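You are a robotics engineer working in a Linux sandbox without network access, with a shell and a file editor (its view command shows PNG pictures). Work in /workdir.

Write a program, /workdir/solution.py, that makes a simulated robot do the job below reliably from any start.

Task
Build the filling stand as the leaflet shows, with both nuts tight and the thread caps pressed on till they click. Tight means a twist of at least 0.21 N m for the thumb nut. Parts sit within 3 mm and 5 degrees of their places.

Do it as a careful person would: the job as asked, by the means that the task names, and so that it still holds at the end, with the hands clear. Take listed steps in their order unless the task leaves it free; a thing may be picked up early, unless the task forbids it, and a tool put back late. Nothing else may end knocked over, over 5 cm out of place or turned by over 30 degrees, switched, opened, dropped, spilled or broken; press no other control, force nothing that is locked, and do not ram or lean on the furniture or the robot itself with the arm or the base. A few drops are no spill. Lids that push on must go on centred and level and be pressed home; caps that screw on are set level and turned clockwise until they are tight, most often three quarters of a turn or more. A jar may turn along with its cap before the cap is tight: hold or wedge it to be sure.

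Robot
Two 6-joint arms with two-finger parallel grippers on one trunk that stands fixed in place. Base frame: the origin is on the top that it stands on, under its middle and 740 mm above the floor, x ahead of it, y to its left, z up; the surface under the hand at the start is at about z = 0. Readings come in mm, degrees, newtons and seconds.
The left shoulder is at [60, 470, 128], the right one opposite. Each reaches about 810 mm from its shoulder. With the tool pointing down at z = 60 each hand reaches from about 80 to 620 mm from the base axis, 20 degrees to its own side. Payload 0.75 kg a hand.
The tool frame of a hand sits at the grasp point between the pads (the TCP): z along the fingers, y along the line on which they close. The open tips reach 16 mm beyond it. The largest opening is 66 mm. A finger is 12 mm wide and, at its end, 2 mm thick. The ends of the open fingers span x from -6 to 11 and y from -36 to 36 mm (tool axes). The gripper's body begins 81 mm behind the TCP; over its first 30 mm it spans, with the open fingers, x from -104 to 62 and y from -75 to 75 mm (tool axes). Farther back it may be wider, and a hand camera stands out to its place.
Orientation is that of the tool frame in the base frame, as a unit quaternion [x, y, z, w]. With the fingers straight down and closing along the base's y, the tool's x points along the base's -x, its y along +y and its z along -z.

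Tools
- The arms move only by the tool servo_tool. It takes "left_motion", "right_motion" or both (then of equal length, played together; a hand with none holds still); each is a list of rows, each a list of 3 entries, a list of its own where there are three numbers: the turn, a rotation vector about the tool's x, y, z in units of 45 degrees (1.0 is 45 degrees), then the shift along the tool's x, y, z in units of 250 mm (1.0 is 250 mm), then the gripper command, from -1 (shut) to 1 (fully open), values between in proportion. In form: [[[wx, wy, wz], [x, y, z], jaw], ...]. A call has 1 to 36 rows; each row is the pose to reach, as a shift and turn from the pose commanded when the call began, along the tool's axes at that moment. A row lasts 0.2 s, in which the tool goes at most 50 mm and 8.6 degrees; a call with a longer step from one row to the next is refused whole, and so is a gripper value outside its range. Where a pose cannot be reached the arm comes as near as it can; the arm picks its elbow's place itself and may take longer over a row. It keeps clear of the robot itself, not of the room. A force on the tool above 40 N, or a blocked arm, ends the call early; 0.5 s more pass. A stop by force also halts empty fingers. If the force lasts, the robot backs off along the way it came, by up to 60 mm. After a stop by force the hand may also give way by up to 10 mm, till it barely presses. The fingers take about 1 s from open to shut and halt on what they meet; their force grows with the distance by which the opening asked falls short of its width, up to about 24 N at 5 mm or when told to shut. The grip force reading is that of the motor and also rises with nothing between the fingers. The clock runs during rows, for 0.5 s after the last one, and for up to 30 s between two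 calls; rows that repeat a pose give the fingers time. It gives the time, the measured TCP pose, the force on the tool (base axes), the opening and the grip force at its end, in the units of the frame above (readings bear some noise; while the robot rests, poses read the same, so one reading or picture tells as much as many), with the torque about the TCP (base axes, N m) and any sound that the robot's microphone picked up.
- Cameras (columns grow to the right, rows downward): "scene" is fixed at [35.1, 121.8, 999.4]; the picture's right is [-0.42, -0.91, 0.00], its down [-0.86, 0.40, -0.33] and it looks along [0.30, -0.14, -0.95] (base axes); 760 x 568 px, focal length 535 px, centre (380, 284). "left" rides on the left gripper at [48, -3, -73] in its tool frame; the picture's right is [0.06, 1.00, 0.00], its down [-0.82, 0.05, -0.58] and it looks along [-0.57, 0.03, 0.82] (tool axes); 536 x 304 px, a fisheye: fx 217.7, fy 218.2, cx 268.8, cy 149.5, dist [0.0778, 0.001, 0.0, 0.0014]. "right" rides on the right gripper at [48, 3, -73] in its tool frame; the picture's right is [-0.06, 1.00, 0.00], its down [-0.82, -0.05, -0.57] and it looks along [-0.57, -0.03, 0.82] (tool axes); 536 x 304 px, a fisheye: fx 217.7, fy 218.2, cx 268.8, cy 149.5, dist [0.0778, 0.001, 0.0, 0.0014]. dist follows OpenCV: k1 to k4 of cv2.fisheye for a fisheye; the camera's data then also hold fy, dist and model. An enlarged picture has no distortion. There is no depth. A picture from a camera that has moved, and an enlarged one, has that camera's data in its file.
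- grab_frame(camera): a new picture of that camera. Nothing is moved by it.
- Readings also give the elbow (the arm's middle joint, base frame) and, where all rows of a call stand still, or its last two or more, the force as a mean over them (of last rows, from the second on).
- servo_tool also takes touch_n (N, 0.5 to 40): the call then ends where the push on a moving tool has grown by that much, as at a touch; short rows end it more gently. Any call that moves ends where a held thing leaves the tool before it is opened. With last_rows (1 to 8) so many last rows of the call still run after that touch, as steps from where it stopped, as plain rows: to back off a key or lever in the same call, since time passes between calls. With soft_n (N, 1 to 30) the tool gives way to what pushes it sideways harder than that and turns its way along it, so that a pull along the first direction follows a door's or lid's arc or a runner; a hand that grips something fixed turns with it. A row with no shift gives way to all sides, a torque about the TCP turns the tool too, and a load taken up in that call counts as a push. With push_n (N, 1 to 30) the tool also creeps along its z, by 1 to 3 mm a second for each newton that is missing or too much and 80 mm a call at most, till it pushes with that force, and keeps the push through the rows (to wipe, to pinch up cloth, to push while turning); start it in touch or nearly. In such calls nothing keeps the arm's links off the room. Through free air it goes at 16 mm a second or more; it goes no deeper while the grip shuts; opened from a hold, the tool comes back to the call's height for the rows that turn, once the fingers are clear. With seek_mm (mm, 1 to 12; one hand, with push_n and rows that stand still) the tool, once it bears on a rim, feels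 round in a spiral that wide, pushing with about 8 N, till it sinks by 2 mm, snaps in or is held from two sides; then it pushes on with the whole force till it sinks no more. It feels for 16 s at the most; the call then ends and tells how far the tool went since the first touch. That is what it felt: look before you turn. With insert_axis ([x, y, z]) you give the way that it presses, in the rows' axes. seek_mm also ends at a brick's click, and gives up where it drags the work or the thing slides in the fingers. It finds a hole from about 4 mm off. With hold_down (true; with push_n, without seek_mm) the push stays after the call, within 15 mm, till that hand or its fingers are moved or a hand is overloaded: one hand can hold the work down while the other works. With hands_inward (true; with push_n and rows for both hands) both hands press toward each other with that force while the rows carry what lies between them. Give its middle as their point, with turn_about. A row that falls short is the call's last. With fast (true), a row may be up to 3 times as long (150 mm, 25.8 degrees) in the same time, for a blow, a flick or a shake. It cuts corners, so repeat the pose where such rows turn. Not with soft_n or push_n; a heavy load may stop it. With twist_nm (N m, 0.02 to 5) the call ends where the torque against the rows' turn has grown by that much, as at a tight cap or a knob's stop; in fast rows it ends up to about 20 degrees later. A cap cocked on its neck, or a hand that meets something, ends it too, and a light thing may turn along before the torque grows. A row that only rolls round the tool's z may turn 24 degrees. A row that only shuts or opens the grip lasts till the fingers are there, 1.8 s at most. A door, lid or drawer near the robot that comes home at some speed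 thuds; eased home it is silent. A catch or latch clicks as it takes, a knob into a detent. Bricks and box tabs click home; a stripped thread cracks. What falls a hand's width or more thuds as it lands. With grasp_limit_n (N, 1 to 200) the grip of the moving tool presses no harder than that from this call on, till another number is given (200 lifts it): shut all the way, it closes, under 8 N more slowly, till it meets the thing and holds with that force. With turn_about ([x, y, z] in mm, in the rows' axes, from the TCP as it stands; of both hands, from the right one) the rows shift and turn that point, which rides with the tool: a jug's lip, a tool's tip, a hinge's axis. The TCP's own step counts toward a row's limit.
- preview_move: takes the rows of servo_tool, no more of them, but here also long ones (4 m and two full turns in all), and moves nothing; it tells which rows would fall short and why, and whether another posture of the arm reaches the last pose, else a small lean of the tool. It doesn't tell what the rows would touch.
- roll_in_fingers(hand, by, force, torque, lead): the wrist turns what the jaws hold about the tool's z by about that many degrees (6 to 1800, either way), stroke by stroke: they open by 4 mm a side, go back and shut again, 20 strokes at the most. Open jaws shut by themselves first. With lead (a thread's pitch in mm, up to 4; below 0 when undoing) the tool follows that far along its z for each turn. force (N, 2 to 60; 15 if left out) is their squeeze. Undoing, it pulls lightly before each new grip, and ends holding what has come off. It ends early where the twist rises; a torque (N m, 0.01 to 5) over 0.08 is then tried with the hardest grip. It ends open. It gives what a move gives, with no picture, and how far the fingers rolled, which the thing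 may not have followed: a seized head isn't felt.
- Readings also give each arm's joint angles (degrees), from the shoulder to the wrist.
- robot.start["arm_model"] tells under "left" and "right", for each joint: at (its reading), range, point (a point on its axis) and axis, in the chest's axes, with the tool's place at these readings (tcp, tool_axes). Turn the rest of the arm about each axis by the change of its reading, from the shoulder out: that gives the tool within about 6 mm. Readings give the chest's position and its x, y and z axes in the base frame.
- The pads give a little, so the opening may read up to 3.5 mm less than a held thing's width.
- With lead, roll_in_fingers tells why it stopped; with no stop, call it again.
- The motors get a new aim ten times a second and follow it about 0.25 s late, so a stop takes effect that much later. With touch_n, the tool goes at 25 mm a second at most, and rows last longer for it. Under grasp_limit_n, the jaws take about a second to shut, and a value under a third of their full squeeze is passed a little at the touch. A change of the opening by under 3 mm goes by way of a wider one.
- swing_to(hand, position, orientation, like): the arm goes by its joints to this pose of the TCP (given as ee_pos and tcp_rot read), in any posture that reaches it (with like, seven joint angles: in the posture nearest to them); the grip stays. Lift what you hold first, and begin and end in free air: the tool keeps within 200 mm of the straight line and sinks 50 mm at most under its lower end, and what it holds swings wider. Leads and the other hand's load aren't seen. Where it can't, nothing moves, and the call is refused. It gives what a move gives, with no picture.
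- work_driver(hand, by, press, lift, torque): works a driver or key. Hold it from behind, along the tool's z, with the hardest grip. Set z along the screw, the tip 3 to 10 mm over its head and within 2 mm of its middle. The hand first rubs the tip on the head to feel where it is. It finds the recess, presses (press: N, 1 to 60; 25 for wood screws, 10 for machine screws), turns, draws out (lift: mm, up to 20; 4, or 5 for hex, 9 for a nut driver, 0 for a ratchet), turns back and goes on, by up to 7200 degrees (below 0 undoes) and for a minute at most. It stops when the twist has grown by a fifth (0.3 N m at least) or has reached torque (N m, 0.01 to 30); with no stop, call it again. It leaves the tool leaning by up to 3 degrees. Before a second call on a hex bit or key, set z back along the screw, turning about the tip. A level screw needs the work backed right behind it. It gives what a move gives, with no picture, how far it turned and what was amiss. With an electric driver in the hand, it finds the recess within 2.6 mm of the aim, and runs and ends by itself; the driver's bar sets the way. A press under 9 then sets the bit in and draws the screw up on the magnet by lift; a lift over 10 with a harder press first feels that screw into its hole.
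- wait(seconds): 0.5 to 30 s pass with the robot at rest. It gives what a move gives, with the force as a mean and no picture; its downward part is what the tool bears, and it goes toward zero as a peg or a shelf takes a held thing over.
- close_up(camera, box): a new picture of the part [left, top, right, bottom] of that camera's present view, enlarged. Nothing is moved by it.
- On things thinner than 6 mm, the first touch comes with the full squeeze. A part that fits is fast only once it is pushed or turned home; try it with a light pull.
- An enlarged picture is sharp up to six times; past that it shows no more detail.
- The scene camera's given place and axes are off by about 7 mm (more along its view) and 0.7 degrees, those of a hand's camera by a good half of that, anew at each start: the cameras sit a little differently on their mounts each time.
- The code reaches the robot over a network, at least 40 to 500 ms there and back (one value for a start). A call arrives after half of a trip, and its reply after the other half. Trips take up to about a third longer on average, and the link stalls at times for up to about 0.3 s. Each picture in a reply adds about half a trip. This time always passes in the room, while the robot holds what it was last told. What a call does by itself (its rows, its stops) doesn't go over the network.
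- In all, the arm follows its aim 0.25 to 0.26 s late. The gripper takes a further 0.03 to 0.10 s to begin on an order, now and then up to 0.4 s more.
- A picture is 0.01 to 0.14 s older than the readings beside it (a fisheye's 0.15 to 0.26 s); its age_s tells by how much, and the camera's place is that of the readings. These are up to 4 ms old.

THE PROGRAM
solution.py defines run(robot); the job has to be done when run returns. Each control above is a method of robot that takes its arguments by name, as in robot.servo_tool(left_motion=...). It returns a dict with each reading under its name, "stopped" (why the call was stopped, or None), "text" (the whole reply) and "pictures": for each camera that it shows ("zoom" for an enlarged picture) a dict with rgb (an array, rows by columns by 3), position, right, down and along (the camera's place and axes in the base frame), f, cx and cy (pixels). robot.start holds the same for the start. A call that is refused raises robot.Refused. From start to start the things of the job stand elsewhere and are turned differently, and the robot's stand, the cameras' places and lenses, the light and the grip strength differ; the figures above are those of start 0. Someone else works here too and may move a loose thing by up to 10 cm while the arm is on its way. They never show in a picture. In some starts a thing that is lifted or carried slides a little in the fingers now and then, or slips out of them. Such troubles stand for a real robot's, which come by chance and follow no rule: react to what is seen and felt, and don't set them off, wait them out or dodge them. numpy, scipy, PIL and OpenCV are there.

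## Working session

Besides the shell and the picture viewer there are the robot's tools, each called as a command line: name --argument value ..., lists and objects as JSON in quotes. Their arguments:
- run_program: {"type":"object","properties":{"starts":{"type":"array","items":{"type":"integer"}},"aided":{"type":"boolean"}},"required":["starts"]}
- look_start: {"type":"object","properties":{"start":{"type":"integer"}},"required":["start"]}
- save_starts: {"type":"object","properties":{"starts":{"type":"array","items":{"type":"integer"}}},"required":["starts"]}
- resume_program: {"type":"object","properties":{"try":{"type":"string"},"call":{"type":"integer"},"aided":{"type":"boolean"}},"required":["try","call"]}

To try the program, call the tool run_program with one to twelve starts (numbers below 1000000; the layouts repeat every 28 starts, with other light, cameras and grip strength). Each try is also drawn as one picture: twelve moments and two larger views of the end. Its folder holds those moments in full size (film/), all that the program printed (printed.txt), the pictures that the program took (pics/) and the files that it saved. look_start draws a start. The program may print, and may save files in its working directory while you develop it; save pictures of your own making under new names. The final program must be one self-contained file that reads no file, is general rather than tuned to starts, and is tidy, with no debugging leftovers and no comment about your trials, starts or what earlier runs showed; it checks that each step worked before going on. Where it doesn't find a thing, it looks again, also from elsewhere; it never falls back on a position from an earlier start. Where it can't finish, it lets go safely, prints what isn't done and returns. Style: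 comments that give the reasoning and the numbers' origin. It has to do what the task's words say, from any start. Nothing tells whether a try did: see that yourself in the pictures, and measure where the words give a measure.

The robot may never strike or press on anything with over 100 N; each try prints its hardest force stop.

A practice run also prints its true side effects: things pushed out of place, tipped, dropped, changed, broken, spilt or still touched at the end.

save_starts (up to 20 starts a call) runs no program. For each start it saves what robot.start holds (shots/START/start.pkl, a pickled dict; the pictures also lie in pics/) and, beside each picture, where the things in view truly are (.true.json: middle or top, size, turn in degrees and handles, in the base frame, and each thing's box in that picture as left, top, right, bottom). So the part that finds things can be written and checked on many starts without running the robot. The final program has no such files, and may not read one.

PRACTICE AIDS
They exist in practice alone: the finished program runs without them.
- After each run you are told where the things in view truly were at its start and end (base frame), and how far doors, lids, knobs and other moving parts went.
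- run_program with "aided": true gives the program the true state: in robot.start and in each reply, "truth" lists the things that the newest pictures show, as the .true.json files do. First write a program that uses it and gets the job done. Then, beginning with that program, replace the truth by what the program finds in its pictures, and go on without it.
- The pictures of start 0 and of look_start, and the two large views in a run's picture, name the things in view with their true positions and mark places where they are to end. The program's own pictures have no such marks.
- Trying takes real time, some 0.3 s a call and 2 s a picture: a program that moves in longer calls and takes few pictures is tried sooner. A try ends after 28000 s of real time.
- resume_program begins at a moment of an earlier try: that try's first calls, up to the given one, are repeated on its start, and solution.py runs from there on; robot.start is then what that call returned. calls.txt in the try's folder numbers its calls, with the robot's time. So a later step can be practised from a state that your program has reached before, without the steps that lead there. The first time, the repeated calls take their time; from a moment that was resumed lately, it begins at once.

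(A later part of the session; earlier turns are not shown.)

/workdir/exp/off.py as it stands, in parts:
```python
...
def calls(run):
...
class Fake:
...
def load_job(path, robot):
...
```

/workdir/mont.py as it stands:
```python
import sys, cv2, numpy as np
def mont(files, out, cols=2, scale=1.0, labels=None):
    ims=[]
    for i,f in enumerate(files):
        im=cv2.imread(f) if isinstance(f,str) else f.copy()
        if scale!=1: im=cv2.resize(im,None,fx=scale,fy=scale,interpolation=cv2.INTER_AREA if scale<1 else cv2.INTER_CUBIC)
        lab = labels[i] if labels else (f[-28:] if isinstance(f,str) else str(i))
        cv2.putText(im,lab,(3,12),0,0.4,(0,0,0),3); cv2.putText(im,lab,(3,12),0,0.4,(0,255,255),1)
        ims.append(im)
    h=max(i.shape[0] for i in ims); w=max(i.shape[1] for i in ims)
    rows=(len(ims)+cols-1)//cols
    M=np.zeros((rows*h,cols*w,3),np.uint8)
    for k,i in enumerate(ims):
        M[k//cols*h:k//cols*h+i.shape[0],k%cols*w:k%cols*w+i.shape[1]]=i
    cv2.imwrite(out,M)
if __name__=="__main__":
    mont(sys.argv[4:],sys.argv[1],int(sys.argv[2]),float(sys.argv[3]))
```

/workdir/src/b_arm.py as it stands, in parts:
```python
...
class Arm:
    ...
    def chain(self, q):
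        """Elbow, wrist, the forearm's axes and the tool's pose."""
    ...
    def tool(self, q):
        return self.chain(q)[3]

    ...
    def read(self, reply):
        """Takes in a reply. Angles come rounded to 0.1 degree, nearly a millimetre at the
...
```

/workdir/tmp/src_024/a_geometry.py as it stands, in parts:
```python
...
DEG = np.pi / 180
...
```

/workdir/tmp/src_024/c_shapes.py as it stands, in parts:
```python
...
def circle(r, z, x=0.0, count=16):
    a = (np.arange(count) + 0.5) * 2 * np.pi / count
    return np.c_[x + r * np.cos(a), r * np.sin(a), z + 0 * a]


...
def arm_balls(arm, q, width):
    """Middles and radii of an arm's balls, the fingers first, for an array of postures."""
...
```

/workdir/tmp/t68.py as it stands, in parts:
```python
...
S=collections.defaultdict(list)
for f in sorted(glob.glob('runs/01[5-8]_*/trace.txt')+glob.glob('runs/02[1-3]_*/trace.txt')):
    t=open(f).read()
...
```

View /workdir/runs/025_start69/film.png

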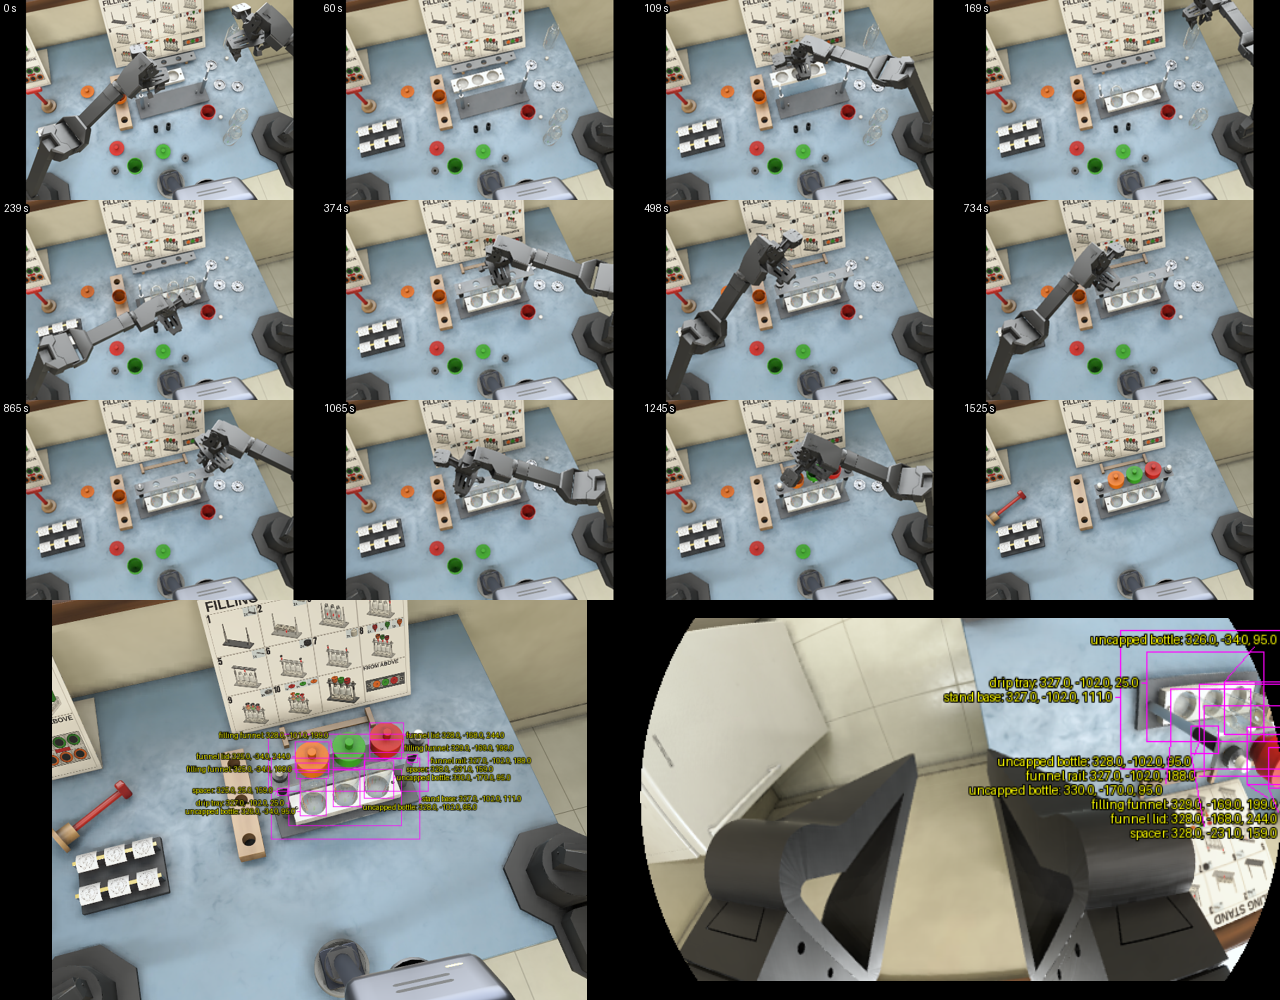

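```bash
cd /workdir; cat src/g_plan.py; grep -n "class Clutter" -A75 src/f_find.py
```

```text
# ------------------------------------------------------------------------------------ planning

PAD = np.array([3.0, 0, 11])        # the middle of a fingertip's pad, in tool axes
HOVER = 45.0                        # above a grasp: the fingers clear the part, the camera sees it
HIT = 1000.0                        # the cost of a posture that touches something
RELAY = 10.0                        # from this cost of a plan on, a stop on the way is looked for
# The mast in the middle and the arms' feet.
FIXTURES = [Solid(np.vstack([circle(r, 0), circle(r, z)]) + y * Y)
            for y, r, z in ((0, 24, 700), (0, 55, 70), (470, 110, 30), (-470, 110, 30), (470, 70, 170), (-470, 70, 170))]


class Handling:
    """How a kind of part is held and fitted. A grip is the height of the fingertips on the part,
    its width there, the tool's leans about the line on which the fingers close (degrees), and where
    on the part that is, if not across its middle; earlier grips are preferred.
    Over its seat, the part is free at the height `clear`, the fit gets close at `entry`, and it is
    surely in at `inside`; a narrow `foot` reaches below the entry. A `loose` part has so much play
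    in its seat that it has to be centred there. The spins are the turns that leave a part as it is;
    one that is alike at both ends may also be given a `flip`."""

    def __init__(self, grips, clear, entry, inside, foot=0, step=15, squeeze=200, loose=False, flip=None):
        self.clear, self.entry, self.inside, self.foot, self.squeeze, self.loose = clear, entry, inside, foot, squeeze, loose
        tips, self.widths, leans = np.array([(z, w, lean * DEG) for z, w, leans, *_ in grips for lean in leans]).T
        counts, places = [len(grip[2]) for grip in grips], [(*grip, pose())[3] for grip in grips]
        middles = np.outer(tips + 6.5 * abs(np.sin(leans)) + 5 * np.cos(leans), Z)
        self.grips = np.repeat(places, counts, 0) @ pose(middles, pointing_down(0.0, leans)) @ pose(-PAD)
        self.spins = pose(R=turn(2, np.arange(0, 360, step) * DEG))
        if flip is not None:
            self.spins = np.vstack([self.spins, flip @ self.spins])
        self.dislike = 3.0 * np.repeat(np.arange(len(grips)) ** 3, counts)


# Thin walls crack at about 30 N, so bottles and funnels get half of that. A bottle is looked at
# well above its pocket, as the pocket's rim behind it would be taken for its bottom. A rail that
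# lies too near the bottles for the width of the hand is taken through two of its holes, and
# a funnel that stands on its mouth is taken by the spout, to be laid down.
HANDLING = {
    "tray": Handling([(5, 59, range(-20, 21, 5)), (15.5, 59, range(-20, 21, 5))], 24, 22, 18, step=180),
    "rail": Handling([(-3, 40, range(-20, 21, 5)), (0.8, 40, range(-20, 21, 5)),
                      (0.8, 49, range(-20, 21, 5), pose(34 * X, turn(2, np.pi / 2)))], 38, 38, 34, step=180),
    "bottle": Handling([(139, 26, range(-20, 51, 10)), (92, 49, range(60, 101, 10))], 55, 13.5, 5, foot=4.5, squeeze=15, loose=True),
    "spacer": Handling([(32, 18, range(-30, 91, 10))], 88, 88, 84, flip=pose(50 * Z, turn(0, np.pi))),
    "nut": Handling([(6, 28, range(-30, 41, 10))], 22, 22, 15),
    "cap": Handling([(3, 16, range(-30, 41, 10))], 10, 10, 6),
    "funnel": Handling([(60, 56, range(-20, 91, 10)), (-21, 12, range(40, 91, 10), pose(R=turn(0, np.pi)))],
                       31, 10, 5, squeeze=15, loose=True),
    "strainer": Handling([(8, 11.4, range(-20, 31, 10))], 20, 20, 16),
    "lid": Handling([(13.5, 14.4, range(-20, 51, 10))], 6.5, 6.5, 2.5),
}
Seat = collections.namedtuple("Seat", "holder T takers")
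Plan = collections.namedtuple("Plan", "cost urgency part arm grip pick_spin seat place_spin")


class Room:
    """What an arm has to keep away from; `alone` if the other arm will be parked by then."""

    def __init__(self, world, arm, but=(), alone=True):
        self.world, self.arm = world, arm
        solids = world.solids([p for p in world.placed() if p not in but and p.holder is not arm])
        solids += [(pose(), solid) for solid in FIXTURES]
        solids += [solid for other in world.arms if other is not arm and not alone for solid in world.arm_solids(other)]
        self.solids = [(inv(T), solid, carry(T, solid.points).min(0), carry(T, solid.points).max(0)) for T, solid in solids]

    def cost(self, q, width, wanted, load=None):
        """Per posture, a cost that grows as gaps fall under the wanted one. `load` are the
        points of a held part, in tool axes."""
        world, arm = self.world, self.arm
        points, radii = arm_balls(arm, world.true_joints(arm, q), width)
        # The robot keeps the hand some 15 mm off its own upper arm, and would stop short.
        upper = inv(pose(arm.shoulder, turn(2, q[:, 0]) @ turn(1, q[:, 1])))
        folded = (UPPER_ARM_SOLID.distance(carry(upper, points[:, :-6])) - radii[:-6]).min(1) < 25
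        points = carry(world.foot(arm), points)
        if load is not None:
            points, radii = np.hstack([points, carry(world.tool(arm, q), load)]), np.r_[radii, np.zeros(len(load))]
        flat, sizes = points.reshape(-1, 3), np.tile(radii, len(q))
        gaps, columns, reach = flat[:, 2] - sizes, flat.T.copy(), sizes + wanted
        for back, solid, low, high in self.solids:
            near = np.flatnonzero((columns[1] > low[1] - reach) & (columns[1] < high[1] + reach) & (columns[2] < high[2] + reach))
            near = near[(columns[0, near] > low[0] - reach[near]) & (columns[0, near] < high[0] + reach[near])]
            if len(near):
                gaps[near] = np.minimum(gaps[near], solid.distance(carry(back, flat[near])) - sizes[near])
        lack, clutter = ((1 - g.reshape(len(q), -1) / wanted).clip(0, 1.5) ** 2 for g in (gaps, world.from_clutter(flat) - sizes))
        return 3 * lack.max(1) + 0.3 * lack.sum(1) + 0.15 * clutter.sum(1) + HIT * (folded | (gaps.reshape(len(q), -1).min(1) < 0))


def open_for(width):
    return min(width + 14, WIDEST)


def awkwardness(q):
    """The wrist aims finely only while it is well bent, and a stretched elbow steers badly."""
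    cost = (np.maximum(45 - q[..., 4] / DEG, 0) / 15) ** 2 + (np.maximum(36 - q[..., 2] / DEG, 0) / 10) ** 2
    cost += (np.maximum(abs(q[..., 3]) / DEG - 30, 0) / 50) ** 2 + (q[..., 5] / (170 * DEG)) ** 2
    return np.nan_to_num(cost + 3.0 * (np.minimum(q - LOWEST, HIGHEST - q) < 4 * DEG).any(-1))


def climb(arm, q):
    """Postures from q on, each 20 mm higher, as straight up as the arm's reach allows."""
    postures, weights = [q], np.repeat([1, 250.0], 3)
    start = arm.tool(q)
    for height in np.arange(20.0, max(460 - start[2, 3], 70), 20):
        for _ in range(2):
            T, J = arm.tool(q), arm.jacobian(q) * weights
            miss = np.r_[start[:3, 3] + height * Z - T[:3, 3], to_twist(start @ inv(T))[3:]] * weights
            J[2] *= q[2] > LOWEST[2] + 4 * DEG
            q = np.clip(q + np.linalg.solve(J @ J.T + 200 * np.eye(6), J @ miss), LOWEST, HIGHEST)
        postures.append(q)
    return np.array(postures)


class Grasps:
    """For each grip and spin, what speaks against an arm taking or leaving a part so at pose T.
    Lean and posture count double where the part has to be fitted."""

    def __init__(self, world, arm, part, T, holder, fitting):
        self.handling = handling = HANDLING[part.kind]
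        self.headings = (T @ handling.spins)[:, :3, 0]
        # A funnel's solid is filled, but the fingers do fit into it.
        self.room = Room(world, arm, [part] + [holder] * (part.kind == "strainer"))
        top = max(HOVER, handling.clear + 14) if holder else HOVER
        tools, lifts = T @ handling.spins @ handling.grips[:, None], np.linspace(0, top, 2 + int(top / 40))
        self.q = q = world.posture(arm, raised(tools[:, :, None], lifts))
        able = (abs(np.diff(q, axis=2)) < 35 * DEG).all((2, 3)) & ((T @ handling.spins)[:, 2, 2] > T[2, 2] - 1)
        costs = np.full(able.shape, np.inf)
        for width in np.unique(handling.widths):
            some = able & (handling.widths == width)[:, None]
            if some.any():
                costs[some] = self.room.cost(q[some].reshape(-1, 6), open_for(width), 10.0).reshape(-1, len(lifts)).max(1)
        costs += (awkwardness(q).max(2) + (between(-tools[..., :3, 2], Z) / (25 * DEG)) ** 2) * (1.0 if fitting else 0.5)
        costs += (tools[..., 2, 1] / 0.2) ** 2 + handling.dislike[:, None]      # the fingers should close on the level
        for earlier in part.tried:                         # what has failed once is better tried another way
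            change = inv(earlier) @ tools
            turned = 3 - np.trace(change[..., :3, :3], axis1=2, axis2=3)        # about the angle squared
            costs += 4 * np.exp(-(norm(change[..., :3, 3], axis=-1) / 30) ** 2 - 4 * turned)
        self.costs, self.climbed = np.where(costs < HIT, costs, np.inf), set()

    def try_way_out(self, grip, spin):
        """Adds the cost of the way up from there, which takes too long to work out for all.
        Tells whether that was new."""
        if (grip, spin) in self.climbed:
            return False
        self.climbed.add((grip, spin))
        cost = self.room.cost(climb(self.room.arm, self.q[grip, spin, -1]), open_for(self.handling.widths[grip]), 15.0).max()
        self.costs[grip, spin] += cost if cost < HIT else np.inf
        return True


def seat_pose(world, seat):
    return world.where(seat.holder) @ seat.T if seat.holder else seat.T


def takings(world, part):
    return [Grasps(world, arm, part, world.where(part), part.holder, False) for arm in world.arms]


def leavings(world, part, seat):
    return [Grasps(world, arm, part, seat_pose(world, seat), seat.holder, seat.holder is not None) for arm in world.arms]


def join(part, picks, seat, places):
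    """The best plan from the grasps at both ends. The grip is kept, while a round part may spin freely;
    a long one sweeps so much room that it is swung round only for a clear gain.
    Hard seats are urgent, as room gets short; a part that is hard to take may get easier."""
    swings = 3.0 * bool(part.shape.boxes) * (1 - picks[0].headings @ places[0].headings.T)
    while True:
        totals = np.array([pick.costs[:, :, None] + place.costs[:, None] + swings for pick, place in zip(picks, places)])
        side, grip, *spins = np.unravel_index(totals.argmin(), totals.shape)
        pick, place, cost = picks[side], places[side], totals.min()
        if np.isinf(cost) or not (pick.try_way_out(grip, spins[0]) | place.try_way_out(grip, spins[1])):
            urgency = 2 * place.costs[grip].min() - cost if cost < RELAY else HIT
            return Plan(cost, urgency, part, pick.room.arm, grip, spins[0], seat, spins[1])


def free_spots(world, part, near, count):
    """Seats on bare table with room for the hand, those that are nearest to all given points first."""
    spots = grid((100, 481, 20), (-440, 301, 20), (20, 21, 1))
    solids = world.solids([p for p in world.placed() if p is not part]) + [(pose(), solid) for solid in FIXTURES]
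    room = np.min([solid.distance(carry(inv(T), spots)) for T, solid in solids] + [world.from_clutter(spots)], 0) - part.shape.widest[2]
    merit = (room > 25) * (2000 - norm(spots[:, None] - near, axis=2).max(1) + 2 * np.minimum(room, 70))
    return [Seat(None, pose(spots[i] * [1, 1, 0]), [part]) for i in peaks(spots, merit, 55, count)]


def relay(world, direct, others):
    """The direct plan, or the first leg by way of stops where the other arm or another grip
    takes over. A funnel stands badly on its spout, so it rather stops in another one's hole.
    A part that lies badly may first be laid down with its top toward an arm."""
    part, plans, shoulders = direct.part, [direct], np.array([arm.shoulder for arm in world.arms])
    picks, places = takings(world, part), leavings(world, part, direct.seat)
    lying = part.kind in LYING and world.where(part)[2, 2] < 0.9

    def by_way_of(stop, there, onward):
        first = join(part, picks, stop, there)
        plans.append(first._replace(cost=first.cost + onward))

    for stop in free_spots(world, part, shoulders, 8) + others * (part.kind == "funnel"):
        there = leavings(world, part, stop)
        onward = join(part, there, direct.seat, places).cost + (20 if part.kind == "funnel" and not stop.holder else 3)
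        by_way_of(stop, there, onward)
        for x, y, _ in shoulders - stop.T[:3, 3] if lying and not stop.holder else ():
            bed = Seat(None, resting(part.kind, np.array([[*stop.T[:2, 3], np.arctan2(y, x)]]))[0], [part])
            laid = leavings(world, part, bed)
            by_way_of(bed, laid, 3 + min(join(part, laid, direct.seat, places).cost, join(part, laid, stop, there).cost + onward))
    return min(plans, key=lambda plan: plan.cost)


def occupant(world, seat):
    there = [p for p in world.placed() if p.kind == seat.takers[0].kind and p.holder is seat.holder]
    return next((p for p in there if norm((p.T - seat.T)[:2, 3]) < 10), None)


def choose(world, seats):
    """Shares out the parts that are left among the open seats, and plans the most urgent move."""
    parts = [p for p in world.placed() if any(p in seat.takers for seat in seats) and not (p.seated and len(seats[0].takers) > 1)]
    picks = {part: takings(world, part) for part in parts}
    plans = {(part, i): join(part, picks[part], seat, leavings(world, part, seat))
             for part in parts for i, seat in enumerate(seats) if part in seat.takers}
    shares = [[plans[pair] for pair in zip(order, itertools.count()) if pair in plans] for order in itertools.permutations(parts)]
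    share = min(shares, key=lambda share: sum(min(plan.cost, 3 * RELAY) - HIT for plan in share))
    for plan in sorted(share, key=lambda plan: -plan.urgency):
        if occupant(world, plan.seat) in (None, plan.part):
            if plan.cost > RELAY and not plan.part.shape.boxes:
                plan = relay(world, plan, [s for s in seats if s is not plan.seat and not occupant(world, s)])
            if np.isfinite(plan.cost):
                return plan
    raise Trouble(f"no hand finds a way to bring a {seats[0].takers[0].kind} to its place")


NUT_GRIP = 13.5                     # the pads' middle on a nut; lower down the fingertips would meet the rail


def over_nut(world, arm, nut, lean, rolls):
    """Postures round a nut that differ in the wrist's roll alone."""
    middle = carry(world.where(nut), NUT_GRIP * Z[None])[0]
    outward = np.arctan2(*(middle - arm.shoulder)[1::-1])
    q = world.posture(arm, pose(middle, pointing_down(outward, lean)) @ pose(-PAD * Z))
    return np.c_[np.tile(q[:5], (len(rolls), 1)), rolls]


def plan_strokes(world, nut):
    """The arm, its lean and the first and last roll of a long clockwise stroke. The tool leans
    only as far as the reach demands, since the pads then have to slide up and down on the nut."""
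    rolls, options = np.arange(-160, 131, 10) * DEG, []
    for arm, lean in itertools.product(world.arms, np.arange(16) * DEG):
        q = over_nut(world, arm, nut, lean, rolls)
        if np.isfinite(q).all() and q[0, 2] > LOWEST[2] + 4 * DEG:
            runs, count = ndimage.label(Room(world, arm, [nut]).cost(q, open_for(28), 4.0) < 2)
            for stroke in (rolls[runs == run + 1] for run in range(count)):
                cost = lean / (2 * DEG) + 90 / len(stroke) + max(32 - q[0, 2] / DEG, 0) / 8
                options += [(cost, arm, lean, stroke[0], stroke[-1])] * (len(stroke) > 5)
    if not options:
        raise Trouble("no hand has room to turn the nut")
    return min(options, key=lambda option: option[0])[1:]


def route(world, arm, goal):
    """Joint waypoints to the goal: up, across and down, no higher than it takes to keep 25 mm off."""
    room, load = Room(world, arm, alone=False), arm.load and carry(world.on_holder(arm.load), arm.load.shape.skin)
    cost = lambda q: room.cost(q, max(arm.width, arm.opening), 25.0, load)
    up, down = climb(arm, arm.q), climb(arm, goal)
    # Straight up is the way out even where it grazes something.
    up_costs, down_costs = (np.cumsum(np.r_[0, np.minimum(cost(q)[1:], HIT / 10) + 0.1]) for q in (up, down))
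    best, best_cost = None, HIT
    levels = itertools.product(range(0, len(up), 2), range(0, len(down), 2))
    for i, j in sorted(levels, key=lambda level: up_costs[level[0]] + down_costs[level[1]]):
        if up_costs[i] + down_costs[j] >= best_cost:
            break
        # A joint that swings the whole arm moves the hand by up to 10 mm a degree.
        count = 2 + int((abs(up[i] - down[j]) / DEG * [10, 8, 6, 3, 3, 2]).max() / 18)
        total = up_costs[i] + down_costs[j] + cost(np.linspace(up[i], down[j], count)[1:]).sum()
        if total < best_cost:
            best, best_cost = np.vstack([up[1:i + 1], down[j::-1]]), total
    if best is None:
        raise Trouble(f"the {arm.side} arm finds no free way")
    return best
295:class Clutter:
296-    """Other things on the table. A cell of space is filled if several pictures show something
297-    unknown there, hardly any shows the table behind it, and the cell below is filled too.
298-    That errs on the large side."""
299-
300-    CORNER, COUNTS, CELL = np.array([0.0, -600, 15]), (76, 116, 15), 10.0
301-
302-    def __init__(self, world, views):
303-        mask_known(world, views)
304-        strange, seen = votes(views, self.CORNER + self.CELL * grid(*[(0, n, 1) for n in self.COUNTS]), lambda view: ~view.bare)
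305-        filled = np.logical_and.accumulate(((strange > 2.5) & (strange > 0.87 * seen)).reshape(self.COUNTS), axis=2)
306-        self.distances = np.float32(self.CELL * (ndimage.distance_transform_edt(~filled) - 0.5))
307-
308-    def distance(self, points):
309-        index = np.moveaxis((points - self.CORNER) / self.CELL, -1, 0)
310-        above = np.maximum(index[2] - self.COUNTS[2] + 1, 0) * self.CELL
311-        return np.hypot(ndimage.map_coordinates(self.distances, index, order=1, mode="nearest").clip(0), above)
```

```bash
cd /workdir; export OMP_NUM_THREADS=1; cat exp/off.py; cat tmp/t62.py; grep -n "def votes" -A22 src/f_find.py; grep -n "def mask_known" -A30 src/f_find.py; grep -n "def from_clutter" -A6 src/e_world.py; grep -n "def arm_balls" -A22 src/*.py; ls runs/025_start69/states runs/025_start69/film; ls runs/025_start69/pics | head -60 | tr '\n' ' '
```

```text
# offline helpers: loads the library and the logged calls of a try
import sys,glob,pickle,json,time,os
sys.path.insert(0,'/workdir')
for _f in sorted(glob.glob('/workdir/src/*.py')): exec(compile(open(_f).read(),_f,'exec'))
from mont import mont
np.set_printoptions(precision=2,suppress=True,linewidth=190)
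def calls(run):
    out=[]; f=open(run+'/calls.pkl','rb')
    while True:
        try: out.append(pickle.load(f))
        except Exception: break
    files=sorted([p for p in glob.glob(run+'/pics/*.png') if '/000_' not in p],key=lambda p:int(os.path.basename(p).split('_')[0])); i=0
    for n,k,r,t in out:
        if isinstance(r,dict):
            for cam,p in r['pictures'].items():
                if n=='start': p['file']=f'{run}/pics/000_{cam}.png'
                else: p['file']=files[i] if i<len(files) else None; i+=1
    return out
def rgb(p): return cv2.imread(p["file"])[...,::-1].copy()
class Fake:
    class Refused(Exception): pass
    def __init__(s,st): s.start=st
def survey(run,limit=None):
    """World and views of a logged try; nothing fitted yet"""
    C=calls(run); robot=Fake(C[0][2]); arms=[Arm(robot,s) for s in('right','left')]; W=World(arms,robot.start); V=[]
    for n,k,r,t in C[1:]:
        if not isinstance(r,dict): continue
        if 'time' in r and not r['pictures']:
            for a in arms: a.read(r)
        for p in r['pictures'].values():
            if 'dist' in p and p.get('model')=='fisheye': continue
            arm={'right':arms[0],'left':arms[1]}.get(k['camera']); p=dict(p,rgb=rgb(p)); v=W.view(p,arm); v.file=p['file']; V.append(v)
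            if limit and len(V)>=limit: return C,W,V
    return C,W,V
def draw(W,v,parts=None,s=1.5,fingers=False):
    im=cv2.resize(cv2.imread(v.file),None,fx=s,fy=s,interpolation=cv2.INTER_CUBIC); parts=parts or W.parts; T=v.T
    E=W.edges(v,parts,W.x); T2=v.T; v.T=T
    dot=lambda u,c: cv2.circle(im,tuple(np.round(((u+.5)*s-.5)*8).astype(int).tolist()),5,c,-1,cv2.LINE_AA,3)
    for p,e in zip(parts,E):
        for u in v.project(carry(W.where(p),e[:,:3])): dot(u,(255,0,255))
    if fingers and v.arm:
        for sd in(1,-1):
            F=FINGER*[1,sd,1]+[0,sd*v.width/2,0]; uv=v.project(carry(W.tool(v.arm,v.q),F[:12]))
            cv2.polylines(im,[cv2.convexHull(((uv+.5)*s).astype(np.int32))],True,(0,255,255))
    return im
def truth(run):
    return calls(run)[0][2].get('truth')
def calibrated(run):
    C,W,V=survey(run,20); tr={t['name']:t for t in truth(run)}
    P=[W.add(k,pose([*tr[n]['centre'][:2],z],turn(2,tr[n]['yaw']*DEG)),spread(2,dz,.05,1)) for k,n,z,dz in(('base','stand base',0,.1),('tray','drip tray',0,.1),('rail','funnel rail',14,.5))]
    out=[[W.fit(v,P) for v in V] for rep in range(2)]
    return C,W,V,np.array(out)
def ortho(V,z=0,s=1.,xs=(-50,780),ys=(-620,620)):
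    y,x=np.meshgrid(np.arange(ys[1],ys[0],-1/s),np.arange(xs[1],xs[0],-1/s)); Q=np.stack([x,y,0*x+z],-1); L=[]
    for v in V:
        uv=v.project(Q); a=sample(v.lab,uv); a[~v.inside(uv)]=np.nan; L.append(a)
    return L
def restore(W,f):
    x,P,parts=pickle.load(open(f,'rb'))
    for k,T,h in parts: p=W.add(k); p.T=T; p.hue=h or None; p.pivot=np.zeros(3)
    W.x,W.P=x,P
import pickle as _pk
def load_job(path, robot):
    class U(_pk.Unpickler):
        def persistent_load(s, i):
            return robot if i == 'robot' else SHAPES[i[6:]] if i.startswith('shape') else globals()[i[6:]]
    J=U(open(path, 'rb')).load()
    for p in (J[0] if isinstance(J,tuple) else J.world).parts:
        if getattr(p,'pivot',None) is None: p.pivot=np.zeros(3)
        p.seat=getattr(p,'seat',None); p.fell=getattr(p,'fell',None)
    if not isinstance(J,tuple) and not hasattr(J.hands,'checked'): J.hands.checked={a:a.q for a in J.arms}
    return J
def view_at(J,C,i):
    for n,k,r,t in C[i::-1]:
        if isinstance(r,dict) and 'right_ee_pos' in r:
            for a in J.arms: a.read(r)
            break
    p=C[i][2]['pictures']['zoom']; arm={'right':J.arms[0],'left':J.arms[1]}.get(C[i][1]['camera']); v=J.world.view(dict(p,rgb=rgb(p)),arm); v.file=p['file']; return v
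def load_fit(run,C,i):
    W,v,parts,sus,least=load_job(f'{run}/fits/{i:04d}.pkl',Fake(C[0][2])); W.P=np.float64(W.P)
    p=C[i][2]['pictures'].get('zoom') or C[i][2]['pictures']['scene']; u=View(dict(p,rgb=rgb(p))); v.lab,v.field,v.file=u.lab,u.field,p['file']
    return W,v,parts,sus,least
def fits(run): return [int(os.path.basename(f)[:4]) for f in sorted(glob.glob(run+'/fits/*.pkl'))]
# replay the survey that follows a state, then plan: RUN STATE KIND
exec(open('/workdir/tmp/t39.py').read().split("#CUT")[0])
_tp=try_poses
def try_poses(world, views, part, poses, doubt, holder=None):
    f=world.fit; SH=[]; put=world.put
    world.put=lambda *a,**k:(SH.append([]),put(*a,**k))[1]
    world.fit=lambda *a,**k:(SH[-1].append(f(*a,**k)),SH[-1][-1])[1]
    r=_tp(world,views,part,poses,doubt,holder); del world.fit,world.put
    if part.kind==kind:
        for T,s in zip(poses,SH): print('   try',carry(T,part.shape.height/2*Z[None])[0].round(),'tilt %.0f'%(between(T[:3,2],Z)/DEG),np.array(s).ravel())
    return r
for run,at,kind in zip(sys.argv[1::3],sys.argv[2::3],sys.argv[3::3]):
  run='runs/'+run; state=[s for s in sorted(os.listdir(run+'/states')) if int(s[:4])>=int(at)][0]
  C,J,i0=replay_job(run,state[:-4]); V,i=survey_views(C,J,i0); W=J.world
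  tr=sum([r['truth'] for n,k,r,t in C[i0:i] if isinstance(r,dict) and r.get('truth')],[])
  J.pictures=lambda:(V[:7],V[7:]); J.surveys+=1; t=time.time(); J.survey(); print(run,state,len(V),'t %.0f'%(time.time()-t),'missing',[p.kind for p in W.parts if p.T is None])
  print('   true',{(tuple(x['centre']),x['tilt']) for x in tr if x['name'].endswith(kind)})
  for p in J.all(kind):
    if p.T is not None: T=W.where(p); print('  ',p.kind,carry(T,p.shape.height/2*Z[None])[0].round(1),'tilt %.0f'%(between(T[:3,2],Z)/DEG))
  try:
    P=choose(W,[s for s in J.seats(kind) if not occupant(W,s)]); print('   plan',P.arm.side,'cost %.1f'%P.cost,'grip',P.grip,P.seat.holder and P.seat.holder.kind,P.seat.T[:3,3],P.seat.T[:3,2])
  except Exception as e: print('  ',repr(e))
150:def votes(views, points, mask):
151-    """In how many views the mask holds at each point, and how many see that point at all."""
152-    found = np.zeros((len(points), 2))
153-    for view in views:
154-        found += sample(np.dstack([view.free * mask(view), view.free]), view.project(points))
155-    return found.T
156-
157-
158-def other_than_table(coloured):
159-    return lambda view: ~view.bare & ((norm(view.lab[..., 1:], axis=2) > VIVID) == coloured)
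160-
161-
162-def candidates(world, views, kind):
163-    """Poses and hues that look like a part of this kind: standing ones first, the best first."""
164-    shape, (_, (dark, bright), coloured, least) = SHAPES[kind], LOOSE[kind]
165-    likely = (lambda view: view.bare) if shape.clear else other_than_table(coloured)
166-    poses = functools.partial(resting, kind)
167-    for steps in [(4.0, 4.0)] + [(7.0, 7.0, 15 * DEG)] * (kind in LYING):
168-        mask_known(world, views)
169-        places = grid(*[(*span, step) for span, step in zip((*TABLE, (0, 2 * np.pi)), steps)])
170-        hearts = carry(poses(places), shape.heart[None])[:, 0]
171-        yes, seen = votes(views, hearts, likely)
172-        keep = np.flatnonzero(yes > 0.3 + 0.35 * seen)
132:def mask_known(world, views, grounds=("leaflet",)):
133-    """Marks in each view what is still free to show an unknown part, and what is bare table.
134-    The grounds are left free, as they are what shows behind parts that lie on or against them."""
135-    table = grid((*TABLE[0], 20), (*TABLE[1], 20), (0, 1, 1))
136-    covering = [p for p in world.placed() if not p.shape.clear and p.kind not in grounds]
137-    for view in views:
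138-        view.T = world.camera(view, world.x)
139-        view.free = np.float32(~blocked(world, view, covering, 2))
140-        if view.bare is None:
141-            uv = view.project(table)
142-            uv = uv[sample(view.free, uv) > 0.5]
143-            tint = view.lab[..., 1:] / (view.lab[..., :1] + 16)      # the same in light and shadow
144-            view.bare = np.zeros(view.size[::-1], bool)
145-            if len(uv) > 10:
146-                ground, light = np.median(sample(tint, uv), 0), np.median(sample(view.lab, uv)[:, 0])
147-                view.bare = (norm(tint - ground, axis=2) < 0.055) & (abs(view.lab[..., 0] / light - 1) < 0.45)
148-
149-
150-def votes(views, points, mask):
151-    """In how many views the mask holds at each point, and how many see that point at all."""
152-    found = np.zeros((len(points), 2))
153-    for view in views:
154-        found += sample(np.dstack([view.free * mask(view), view.free]), view.project(points))
155-    return found.T
156-
157-
158-def other_than_table(coloured):
159-    return lambda view: ~view.bare & ((norm(view.lab[..., 1:], axis=2) > VIVID) == coloured)
160-
161-
162-def candidates(world, views, kind):
146:    def from_clutter(self, points):
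147-        return self.clutter.distance(points) if self.clutter else np.full(len(points), np.inf)
148-
149-    def vacant(self, points):
150-        """Which points lie in no known part."""
151-        outside = [solid.distance(carry(inv(T), points)) > 1 for T, solid in self.solids(self.placed())]
152-        return np.all([np.ones(len(points), bool), *outside], 0)
src/c_shapes.py:153:def arm_balls(arm, q, width):
src/c_shapes.py-154-    """Middles and radii of an arm's balls, the fingers first, for an array of postures."""
src/c_shapes.py-155-    elbow, wrist, _, T = arm.chain(q)
src/c_shapes.py-156-    finger = FINGER_BALLS + [0, width / 2, 0, 0]
src/c_shapes.py-157-    hand = np.vstack([finger, finger * [1, -1, 1, 1], BODY_BALLS])
src/c_shapes.py-158-    along = np.linspace(0.15, 1, 6)[:, None]
src/c_shapes.py-159-    forearm = wrist[..., None, :] + along * (elbow - wrist)[..., None, :]
src/c_shapes.py-160-    return np.concatenate([carry(T, hand[:, :3]), forearm], -2), np.r_[hand[:, 3], [42.0] * 6]
runs/025_start69/film:
00_0s.png
01_60s.png
02_109s.png
03_169s.png
04_239s.png
05_374s.png
06_498s.png
07_734s.png
08_865s.png
09_1065s.png
10_1245s.png
11_1525s.png

runs/025_start69/states:
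0003_tray.pkl
0040_tray.pkl
0061_bottle.pkl
0061_tray.pkl
0084_bottle.pkl
0107_bottle.pkl
0129_bottle.pkl
0129_spacer.pkl
0155_spacer.pkl
0177_rail.pkl
0177_spacer.pkl
0200_rail.pkl
0224_nut.pkl
0224_rail.pkl
0228_nut.pkl
0265_nut.pkl
0284_nut.pkl
0427_nut.pkl
0449_nut.pkl
0623_cap.pkl
0623_nut.pkl
0640_cap.pkl
0660_cap.pkl
0660_funnel.pkl
0690_funnel.pkl
0716_funnel.pkl
0738_funnel.pkl
0764_funnel.pkl
0764_strainer.pkl
0790_strainer.pkl
0812_strainer.pkl
0833_lid.pkl
0833_strainer.pkl
0837_lid.pkl
0861_lid.pkl
0888_lid.pkl
0903_lid.pkl
0921_lid.pkl
0925_lid.pkl
000_left.json 000_left.png 000_right.json 000_right.png 000_scene.json 000_scene.png 008_scene.json 008_scene.png 009_zoom.json 009_zoom.png 010_zoom.json 010_zoom.png 011_zoom.json 011_zoom.png 012_zoom.json 012_zoom.png 013_zoom.json 013_zoom.png 014_zoom.json 014_zoom.png 016_zoom.json 016_zoom.png 019_zoom.json 019_zoom.png 021_zoom.json 021_zoom.png 024_zoom.json 024_zoom.png 026_zoom.json 026_zoom.png 029_zoom.json 029_zoom.png 031_zoom.json 031_zoom.png 035_zoom.json 035_zoom.png 039_zoom.json 039_zoom.png 042_zoom.json 042_zoom.png 044_zoom.json 044_zoom.png 047_zoom.json 047_zoom.png 050_zoom.json 050_zoom.png 055_zoom.json 055_zoom.png 062_zoom.json 062_zoom.png 063_zoom.json 063_zoom.png 076_zoom.json 076_zoom.png 077_zoom.json 077_zoom.png 079_zoom.json 079_zoom.png 086_zoom.json 086_zoom.png 
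```

```bash
cd /workdir; export OMP_NUM_THREADS=1; cat > tmp/t70.py <<'EOF'
exec(open('/workdir/exp/off.py').read())
run='runs/025_start69'; C=calls(run)
J=load_job(f'{run}/states/0833_lid.pkl',Fake(C[0][2])); W=J.world; arm=J.arms[1]
arm.read(C[835][2]); print(arm.q/DEG, W.tool(arm)[:3,3], C[835][2]['left_contact_force'], C[835][2]['left_wrist_torque'])
e,w,f,T=arm.chain(arm.q); print('elbow',e,'wrist',w,'tool',T)
H=(W.clutter.distances<0).sum(2)
im=cv2.resize(np.uint8(H*17)[::-1,::-1],None,fx=8,fy=8,interpolation=cv2.INTER_NEAREST); im=cv2.applyColorMap(im,cv2.COLORMAP_JET)
P,r=arm_balls(arm,arm.q[None],28.)
for p,rr in zip(P[0],r):
    if p[2]-rr<200: cv2.circle(im,(int((555-p[1])*.8),int((755-p[0])*.8)),int(rr*.8),(255,255,255),1)
print(np.c_[P[0],r].round()[P[0][:,1]>300])
s=cv2.imread(run+'/film/'+sorted(os.listdir(run+'/film'))[1]); print(s.shape)
s=cv2.resize(s,(int(s.shape[1]*im.shape[0]/s.shape[0]),im.shape[0]))
cv2.imwrite('tmp/v70.png',np.hstack([im,s]))
EOF
rm -f tmp/v70.png; python3 tmp/t70.py
```

```text
[-31.18   6.57  99.2   28.38  65.3  -71.63] [464.13 331.65 166.7 ] [-1.7, 0.9, -7.8] [-0.33, -0.19, -0.1]
elbow [139.97 421.6  419.22] wrist [386.98 272.13 337.69] tool [[ -0.77  -0.52   0.38 463.21]
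 [ -0.44   0.86   0.27 326.79]
 [ -0.47   0.04  -0.88 161.4 ]
 [  0.     0.     0.     1.  ]]
[[462. 345. 151.   2.]
 [458. 343. 148.   2.]
 [454. 340. 146.   2.]
 [461. 345. 157.   2.]
 [455. 342. 154.   2.]
 [451. 340. 151.   2.]
 [458. 346. 165.   4.]
 [452. 343. 161.   4.]
 [446. 340. 158.   4.]
 [454. 347. 176.   6.]
 [439. 339. 167.   6.]
 [447. 348. 191.  10.]
 [431. 339. 181.  10.]
 [444. 349. 211.  12.]
 [430. 341. 202.  12.]
 [419. 334. 195.  12.]
 [431. 341. 222.  12.]
 [416. 332. 213.  12.]
 [478. 318. 149.   2.]
 [474. 316. 147.   2.]
 [470. 314. 145.   2.]
 [478. 316. 155.   2.]
 [473. 313. 152.   2.]
 [468. 310. 149.   2.]
 [478. 313. 163.   4.]
 [472. 309. 160.   4.]
 [466. 306. 156.   4.]
 [478. 308. 174.   6.]
 [476. 301. 188.  10.]
 [432. 319. 242.  17.]
 [419. 340. 243.  17.]
 [407. 361. 244.  17.]
 [416. 310. 232.  17.]
 [404. 332. 233.  17.]
 [391. 352. 234.  17.]
 [481. 341. 302.  25.]
 [491. 326. 301.  25.]
 [454. 315. 284.  25.]
 [308. 320. 364.  42.]
 [266. 345. 378.  42.]
 [224. 371. 391.  42.]
 [182. 396. 405.  42.]
 [140. 422. 419.  42.]]
(400, 640, 3)
```

View /workdir/tmp/v70.png

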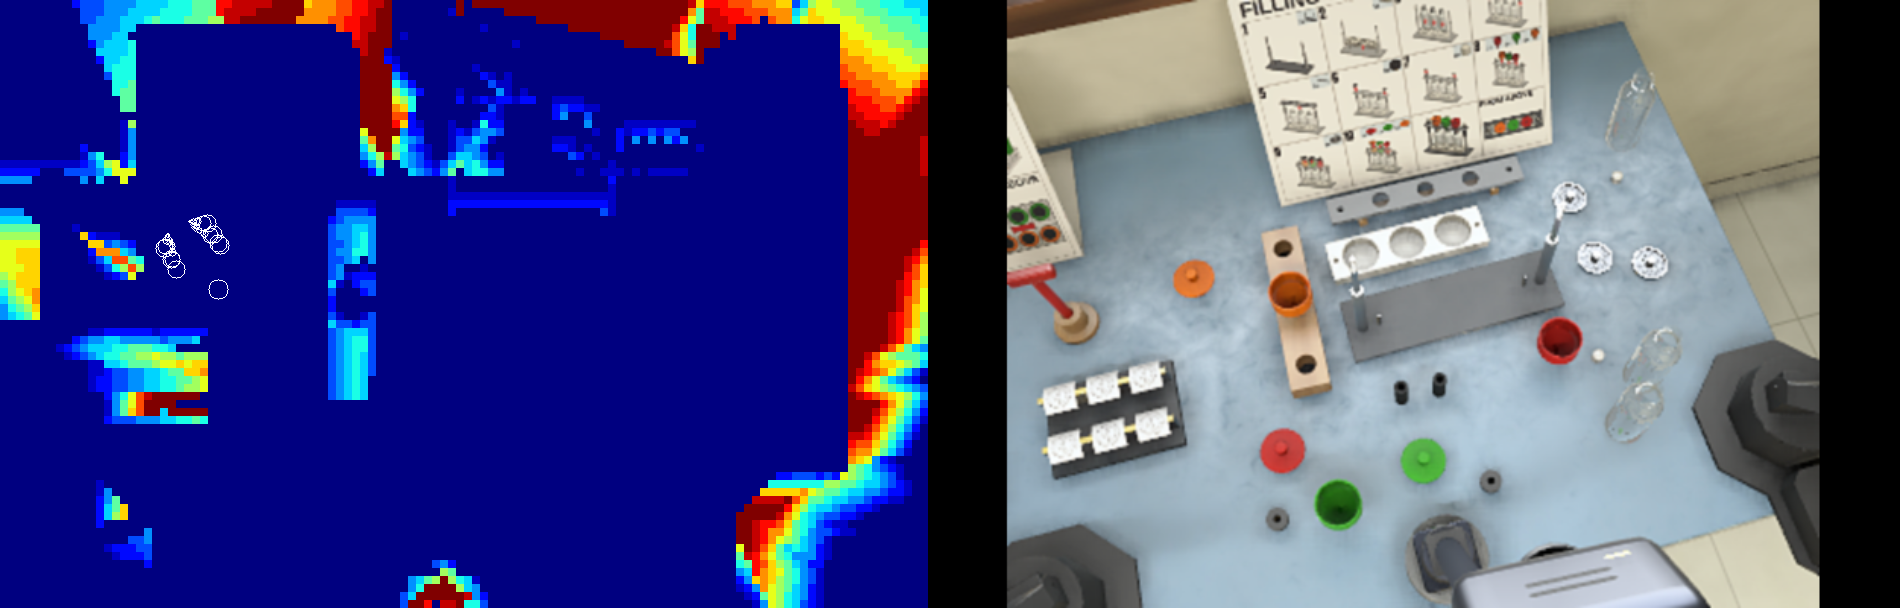

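```bash
cd /workdir; export OMP_NUM_THREADS=1; sed -i "s#glob.glob('runs/01\[5-8\]_\*/trace.txt')+glob.glob('runs/02\[1-3\]_\*/trace.txt')#glob.glob('runs/025_*/trace.txt')#" tmp/t68.py; python3 tmp/t68.py; grep -h "settle" runs/025_*/trace.txt | awk '{print $NF}' | sort -n | uniq -c | tr '\n' ';'; echo; grep -n "^TABLE" src/*.py; sed -n 100,140p runs/025_start70/trace.txt | cut -c1-150; sed -n 335,356p runs/025_start88/trace.txt | cut -c1-150
```

```text
('cap', 'left', 'far') 7 goes [(1, 6), (2, 1)] miss 0.8
     2/1.8/l20/540F/025_103 1/1.2/l20/534F/025_63 1/0.5/l20/538F/025_65 1/0.7/l20/553F/025_70 1/0.7/l20/543F/025_72 1/0.6/l10/524F/025_86 1/0.1/l10/525F/025_88
('cap', 'right', 'far') 2 goes [(1, 2)] miss 0.4
     1/0.2/l20/536F/025_67 1/0.6/l20/567F/025_69
('cap', 'right', 'near') 9 goes [(1, 9)] miss 0.6
('funnel', 'left', 'far') 11 goes [(1, 11)] miss 1.3
('funnel', 'right', 'far') 1 goes [(1, 1)] miss 0.6
('funnel', 'right', 'near') 16 goes [(1, 16)] miss 0.8
('lid', 'left', 'far') 12 goes [(1, 11), (2, 1)] miss 1.7
('lid', 'right', 'far') 1 goes [(1, 1)] miss 0.5
('lid', 'right', 'near') 15 goes [(1, 15)] miss 1.3
('nut', 'left', 'far') 6 goes [(1, 6)] miss 0.6
('nut', 'right', 'far') 3 goes [(1, 3)] miss 1.0
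('nut', 'right', 'near') 9 goes [(1, 9)] miss 0.7
('spacer', 'left', 'far') 4 goes [(1, 4)] miss 1.0
('spacer', 'right', 'far') 6 goes [(1, 5), (4, 1)] miss 1.2
('spacer', 'right', 'near') 9 goes [(1, 9)] miss 0.9
('strainer', 'right', 'far') 3 goes [(1, 3)] miss 2.4
('strainer', 'right', 'near') 24 goes [(1, 24)] miss 1.2
    226 0;    198 1;    109 2;     69 3;     52 4;     31 5;     16 6;      9 7;      5 8;      3 9;      3 10;      1 11;      2 12;
src/f_find.py:113:TABLE = (20, 700), (-570, 420)
 282    settle [1.8 0.4 0.4] -> [-0.4 -0.8  0.9] 4
 283    grip 25.8
 285    roll -160 -> 130 (130) twist 0.01 w 25.8 elbow 39
 286    settle [-1.4 -0.6 -0.2] -> [-1.4 -0.6 -0.2] 0
 288    fit nut seated hand n78 moved [ 0.   0.  -1.   0.1 -0.  -0. ] stand88 
 292    settle [-0.3 -2.4  7.3] -> [ 0.2  0.2 -4.1] 4
 293    grip 25.8
 294    !! stopped in row 4 (right hand): the torque grew by the amount asked; the commanded pose is now the measured one None w 25.8
 295    roll -160 -> -145 (130) twist -0.04 w 25.8 elbow 37
 301    !! stopped in row 3 (right hand): the force on the tool passed its limit at 40 N (the readings are from after the stop); the commanded pose is
 302    wrench False to -70 w 25.8 0.03 0.06 0.05 0.08 0.07 0.02
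 304    settle [ 0.3 -1.5 -7. ] -> [-0.2 -0.3  0.6] 1
 306    fit nut seated hand n83 moved [-0.   0.  -0.1 -0.   0.1 -0. ] stand89 
 314    settle [ 0.7 -1.9 -4.1] -> [-0.3 -1.2 -2.2] 8
 315    grip 26.9
 316    !! stopped in row 3 (right hand): the force on the tool passed its limit at 40 N (the readings are from after the stop); the commanded pose is
 317    roll -160 -> -157 (130) twist -0.05 w 26.9 elbow 35
 343    wrench False to 133 w 26.9 0.13 0.11 0.13 0.10 0.09 0.12 0.08 0.12 0.11 0.09 0.10 0.13 0.05 0.06 0.06 0.08 0.10 0.11 0.11 0.11 0.13 0.12 0.11 
 345    settle [-2.7 -0.1  1.6] -> [0.6 0.5 0.5] 1
 347    fit nut seated hand n78 moved [-0. -0. -1.  0.  0. -0.] stand85 
 348    settle [ 2.  -1.3  0.2] -> [-0.7 -0.2  0.7] 1
 349    grip 26.6
 350    !! stopped in row 5 (right hand): the torque grew by the amount asked; the commanded pose is now the measured one None w 26.6
 351    roll -160 -> -135 (130) twist -0.03 w 26.6 elbow 35
 374    wrench False to 140 w 25.8 0.11 0.07 0.02 0.03 0.06 -0.00 0.02 0.05 0.07 0.05 0.09 0.13 0.05 0.13 0.09 0.05 0.14 0.14 0.13 0.10 0.12 0.09 0.05
 375    settle [-2.2  0.3  0.1] -> [-2.2  0.3  0.1] 0
 377    fit nut seated hand n76 moved [ 0.  -0.  -1.4  0.   0.  -0. ] stand88 
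 382    settle [-0.7 -0.9  2.2] -> [0.2 0.6 0.3] 5
 383    grip 26.2
 384    !! stopped in row 6 (right hand): the torque grew by the amount asked; the commanded pose is now the measured one None w 25.9
 385    roll -160 -> -138 (-20) twist 0.03 w 25.9 elbow 36
 393    !! stopped in row 3 (right hand): the force on the tool passed its limit at 40 N (the readings are from after the stop); the commanded pose is
 394    wrench False to -44 w 25.9 0.06 0.05 0.06 0.11 0.05 0.03 0.13 0.00
 395    settle [-1.  -2.2 -0. ] -> [-1.  -2.2 -0. ] 0
 397    fit nut seated hand n75 moved [ 0.  -0.  -0.2  0.   0.  -0. ] stand89 
 398    settle [ 0.4 -3.  -1.3] -> [-0.6 -0.5 -2.1] 1
 399    grip 26.9
 400    !! stopped in row 8 (right hand): the torque grew by the amount asked; the commanded pose is now the measured one None w 27.0
 401    roll -160 -> -128 (-78) twist -0.04 w 27.0 elbow 36
 424    wrench False to 136 w 26.2 0.11 0.13 0.06 0.02 0.09 0.11 0.13 0.09 0.04 0.11 0.08 0.11 0.07 0.11 0.08 0.09 0.09 0.14 0.10 0.08 0.10 0.12 0.11
 425    settle [-0.7  1.3 -0.8] -> [-0.7  1.3 -0.8] 0
 923    fit lid held hand l87 moved [-1.1 -0.5  0.5 -0.5  0.9 -0. ] stand81 
 929    settle [-0.2 -0.8  4.6] -> [-0.8  0.9  5.8] 5
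 931    sink 9.8 -> -1.4 rel [-2.7 -0.1  1.1] 2
 935    sink 0.8 -> 0.6 rel [-1.8  0.2  0.9] 4
 938    fit lid seated hand l80 moved [ 0.3  0.7  0.3 -0.1 -0.1  0. ] stand81 
 938 PLACED lid seated True sure True fast False [0. 0. 0. 0. 0. 0.]
 938 PICK lid [135. 210.  -0.] right cost 2.8 lean 30 to [ 331. -175.  232.]
 941    fit lid loose hand l86 moved [ 0.2  0.4  0.  -0.  -0.   0. ] 
 946    !! stopped in row 2 (right hand): the force on the tool passed its limit at 40 N (the readings are from after the stop); the commanded pose is
 947    settle [-0.2  0.6  3.4] -> [-0.2  2.2  9. ] 5
 947 TROUBLE the right arm was stopped: stopped in row 2 (right hand): the force on the tool passed its limit at 40 N (the readings are from after the
 948 PICK lid [135. 211.  -0.] right cost 5.4 lean 40 to [ 331. -175.  232.]
 950    fit lid loose hand l90 moved [-0.2  0.1  0.1 -0.   0.   0. ] 
 952    settle [-0.1 -1.2 -0.7] -> [ 0.4 -0.2  0.8] 1
 953    grip 13.7
 956    fit lid held hand l83 moved [-0.2  0.3  2.5  0.2  0.4 -0. ] stand73 
 960    settle [-0.   0.3  5.8] -> [-1.  -1.2  4.8] 3
 967    sink 8.8 -> -0.7 rel [-0.8 -0.7  1.8] 7
 968    sink 1.5 -> -0.1 rel [-1.3  0.1  0.2] 1
 971    fit lid seated hand l76 moved [-0.4  0.2 -0.4 -0.3 -0.4  0. ] stand83 
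 971 PLACED lid seated True sure True fast False [0. 0. 0. 0. 0. 0.]
 971 PICK lid [94.  6. -0.] right cost 0.7 lean 0 to [ 331. -108.  232.]
```

```bash
cd /workdir; export OMP_NUM_THREADS=1; cat > tmp/t71.py <<'EOF'
exec(open('/workdir/exp/off.py').read())
best={}
for d in sorted(glob.glob('runs/0[12]*_start*')):
    if os.path.isdir(d+'/states') and len(os.listdir(d+'/states'))>3 and int(d[5:8])>=15: best[int(d.split('start')[1])%28]=d
print(best)
tiles=[]
for l in range(28):
    ds=[d for d in sorted(glob.glob('runs/0[12]*_start*')) if int(d.split('start')[1])%28==l and os.path.isdir(d+'/film') and int(d[5:8])>=15]
    d=best.get(l,ds[-1])
    s=cv2.imread(d+'/film/'+sorted(os.listdir(d+'/film'))[-1])[:,53:320]
    s=cv2.resize(s,(152,228)); m=np.zeros((228,120,3),np.uint8)
    if l in best:
        try:
            st=sorted(os.listdir(d+'/states'))[2]; J=load_job(f'{d}/states/{st}',None)
            H=(J.world.clutter.distances<0).sum(2)[:,76:]
            m=cv2.applyColorMap(cv2.resize(np.uint8(H*17)[::-1,::-1],None,fx=3,fy=3,interpolation=cv2.INTER_NEAREST),cv2.COLORMAP_JET)
        except Exception as e: print(l,repr(e))
    t=np.hstack([s,m]); cv2.putText(t,str(l),(5,20),0,.7,(0,0,255),2); tiles.append(t)
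cv2.imwrite('tmp/v71.png',np.vstack([np.hstack(tiles[i:i+7]) for i in range(0,28,7)]))
EOF
rm -f tmp/v71.png; python3 tmp/t71.py
```

```text
{0: 'runs/021_start28', 1: 'runs/015_start1', 15: 'runs/021_start43', 2: 'runs/025_start86', 3: 'runs/022_start31', 4: 'runs/025_start88', 6: 'runs/021_start34', 8: 'runs/022_start36', 7: 'runs/025_start63', 9: 'runs/025_start65', 10: 'runs/017_start38', 11: 'runs/025_start67', 12: 'runs/017_start40', 13: 'runs/025_start69', 14: 'runs/025_start70', 16: 'runs/025_start72', 17: 'runs/017_start45', 18: 'runs/017_start46', 19: 'runs/025_start103', 21: 'runs/023_start49'}
Traceback (most recent call last):
  File "/workdir/tmp/t71.py", line 9, in <module>
    d=best.get(l,ds[-1])
                 ~~^^^^
IndexError: list index out of range
```

View /workdir/tmp/v71.png

```text
The path /workdir/tmp/v71.png does not exist. Please provide a valid path.
```

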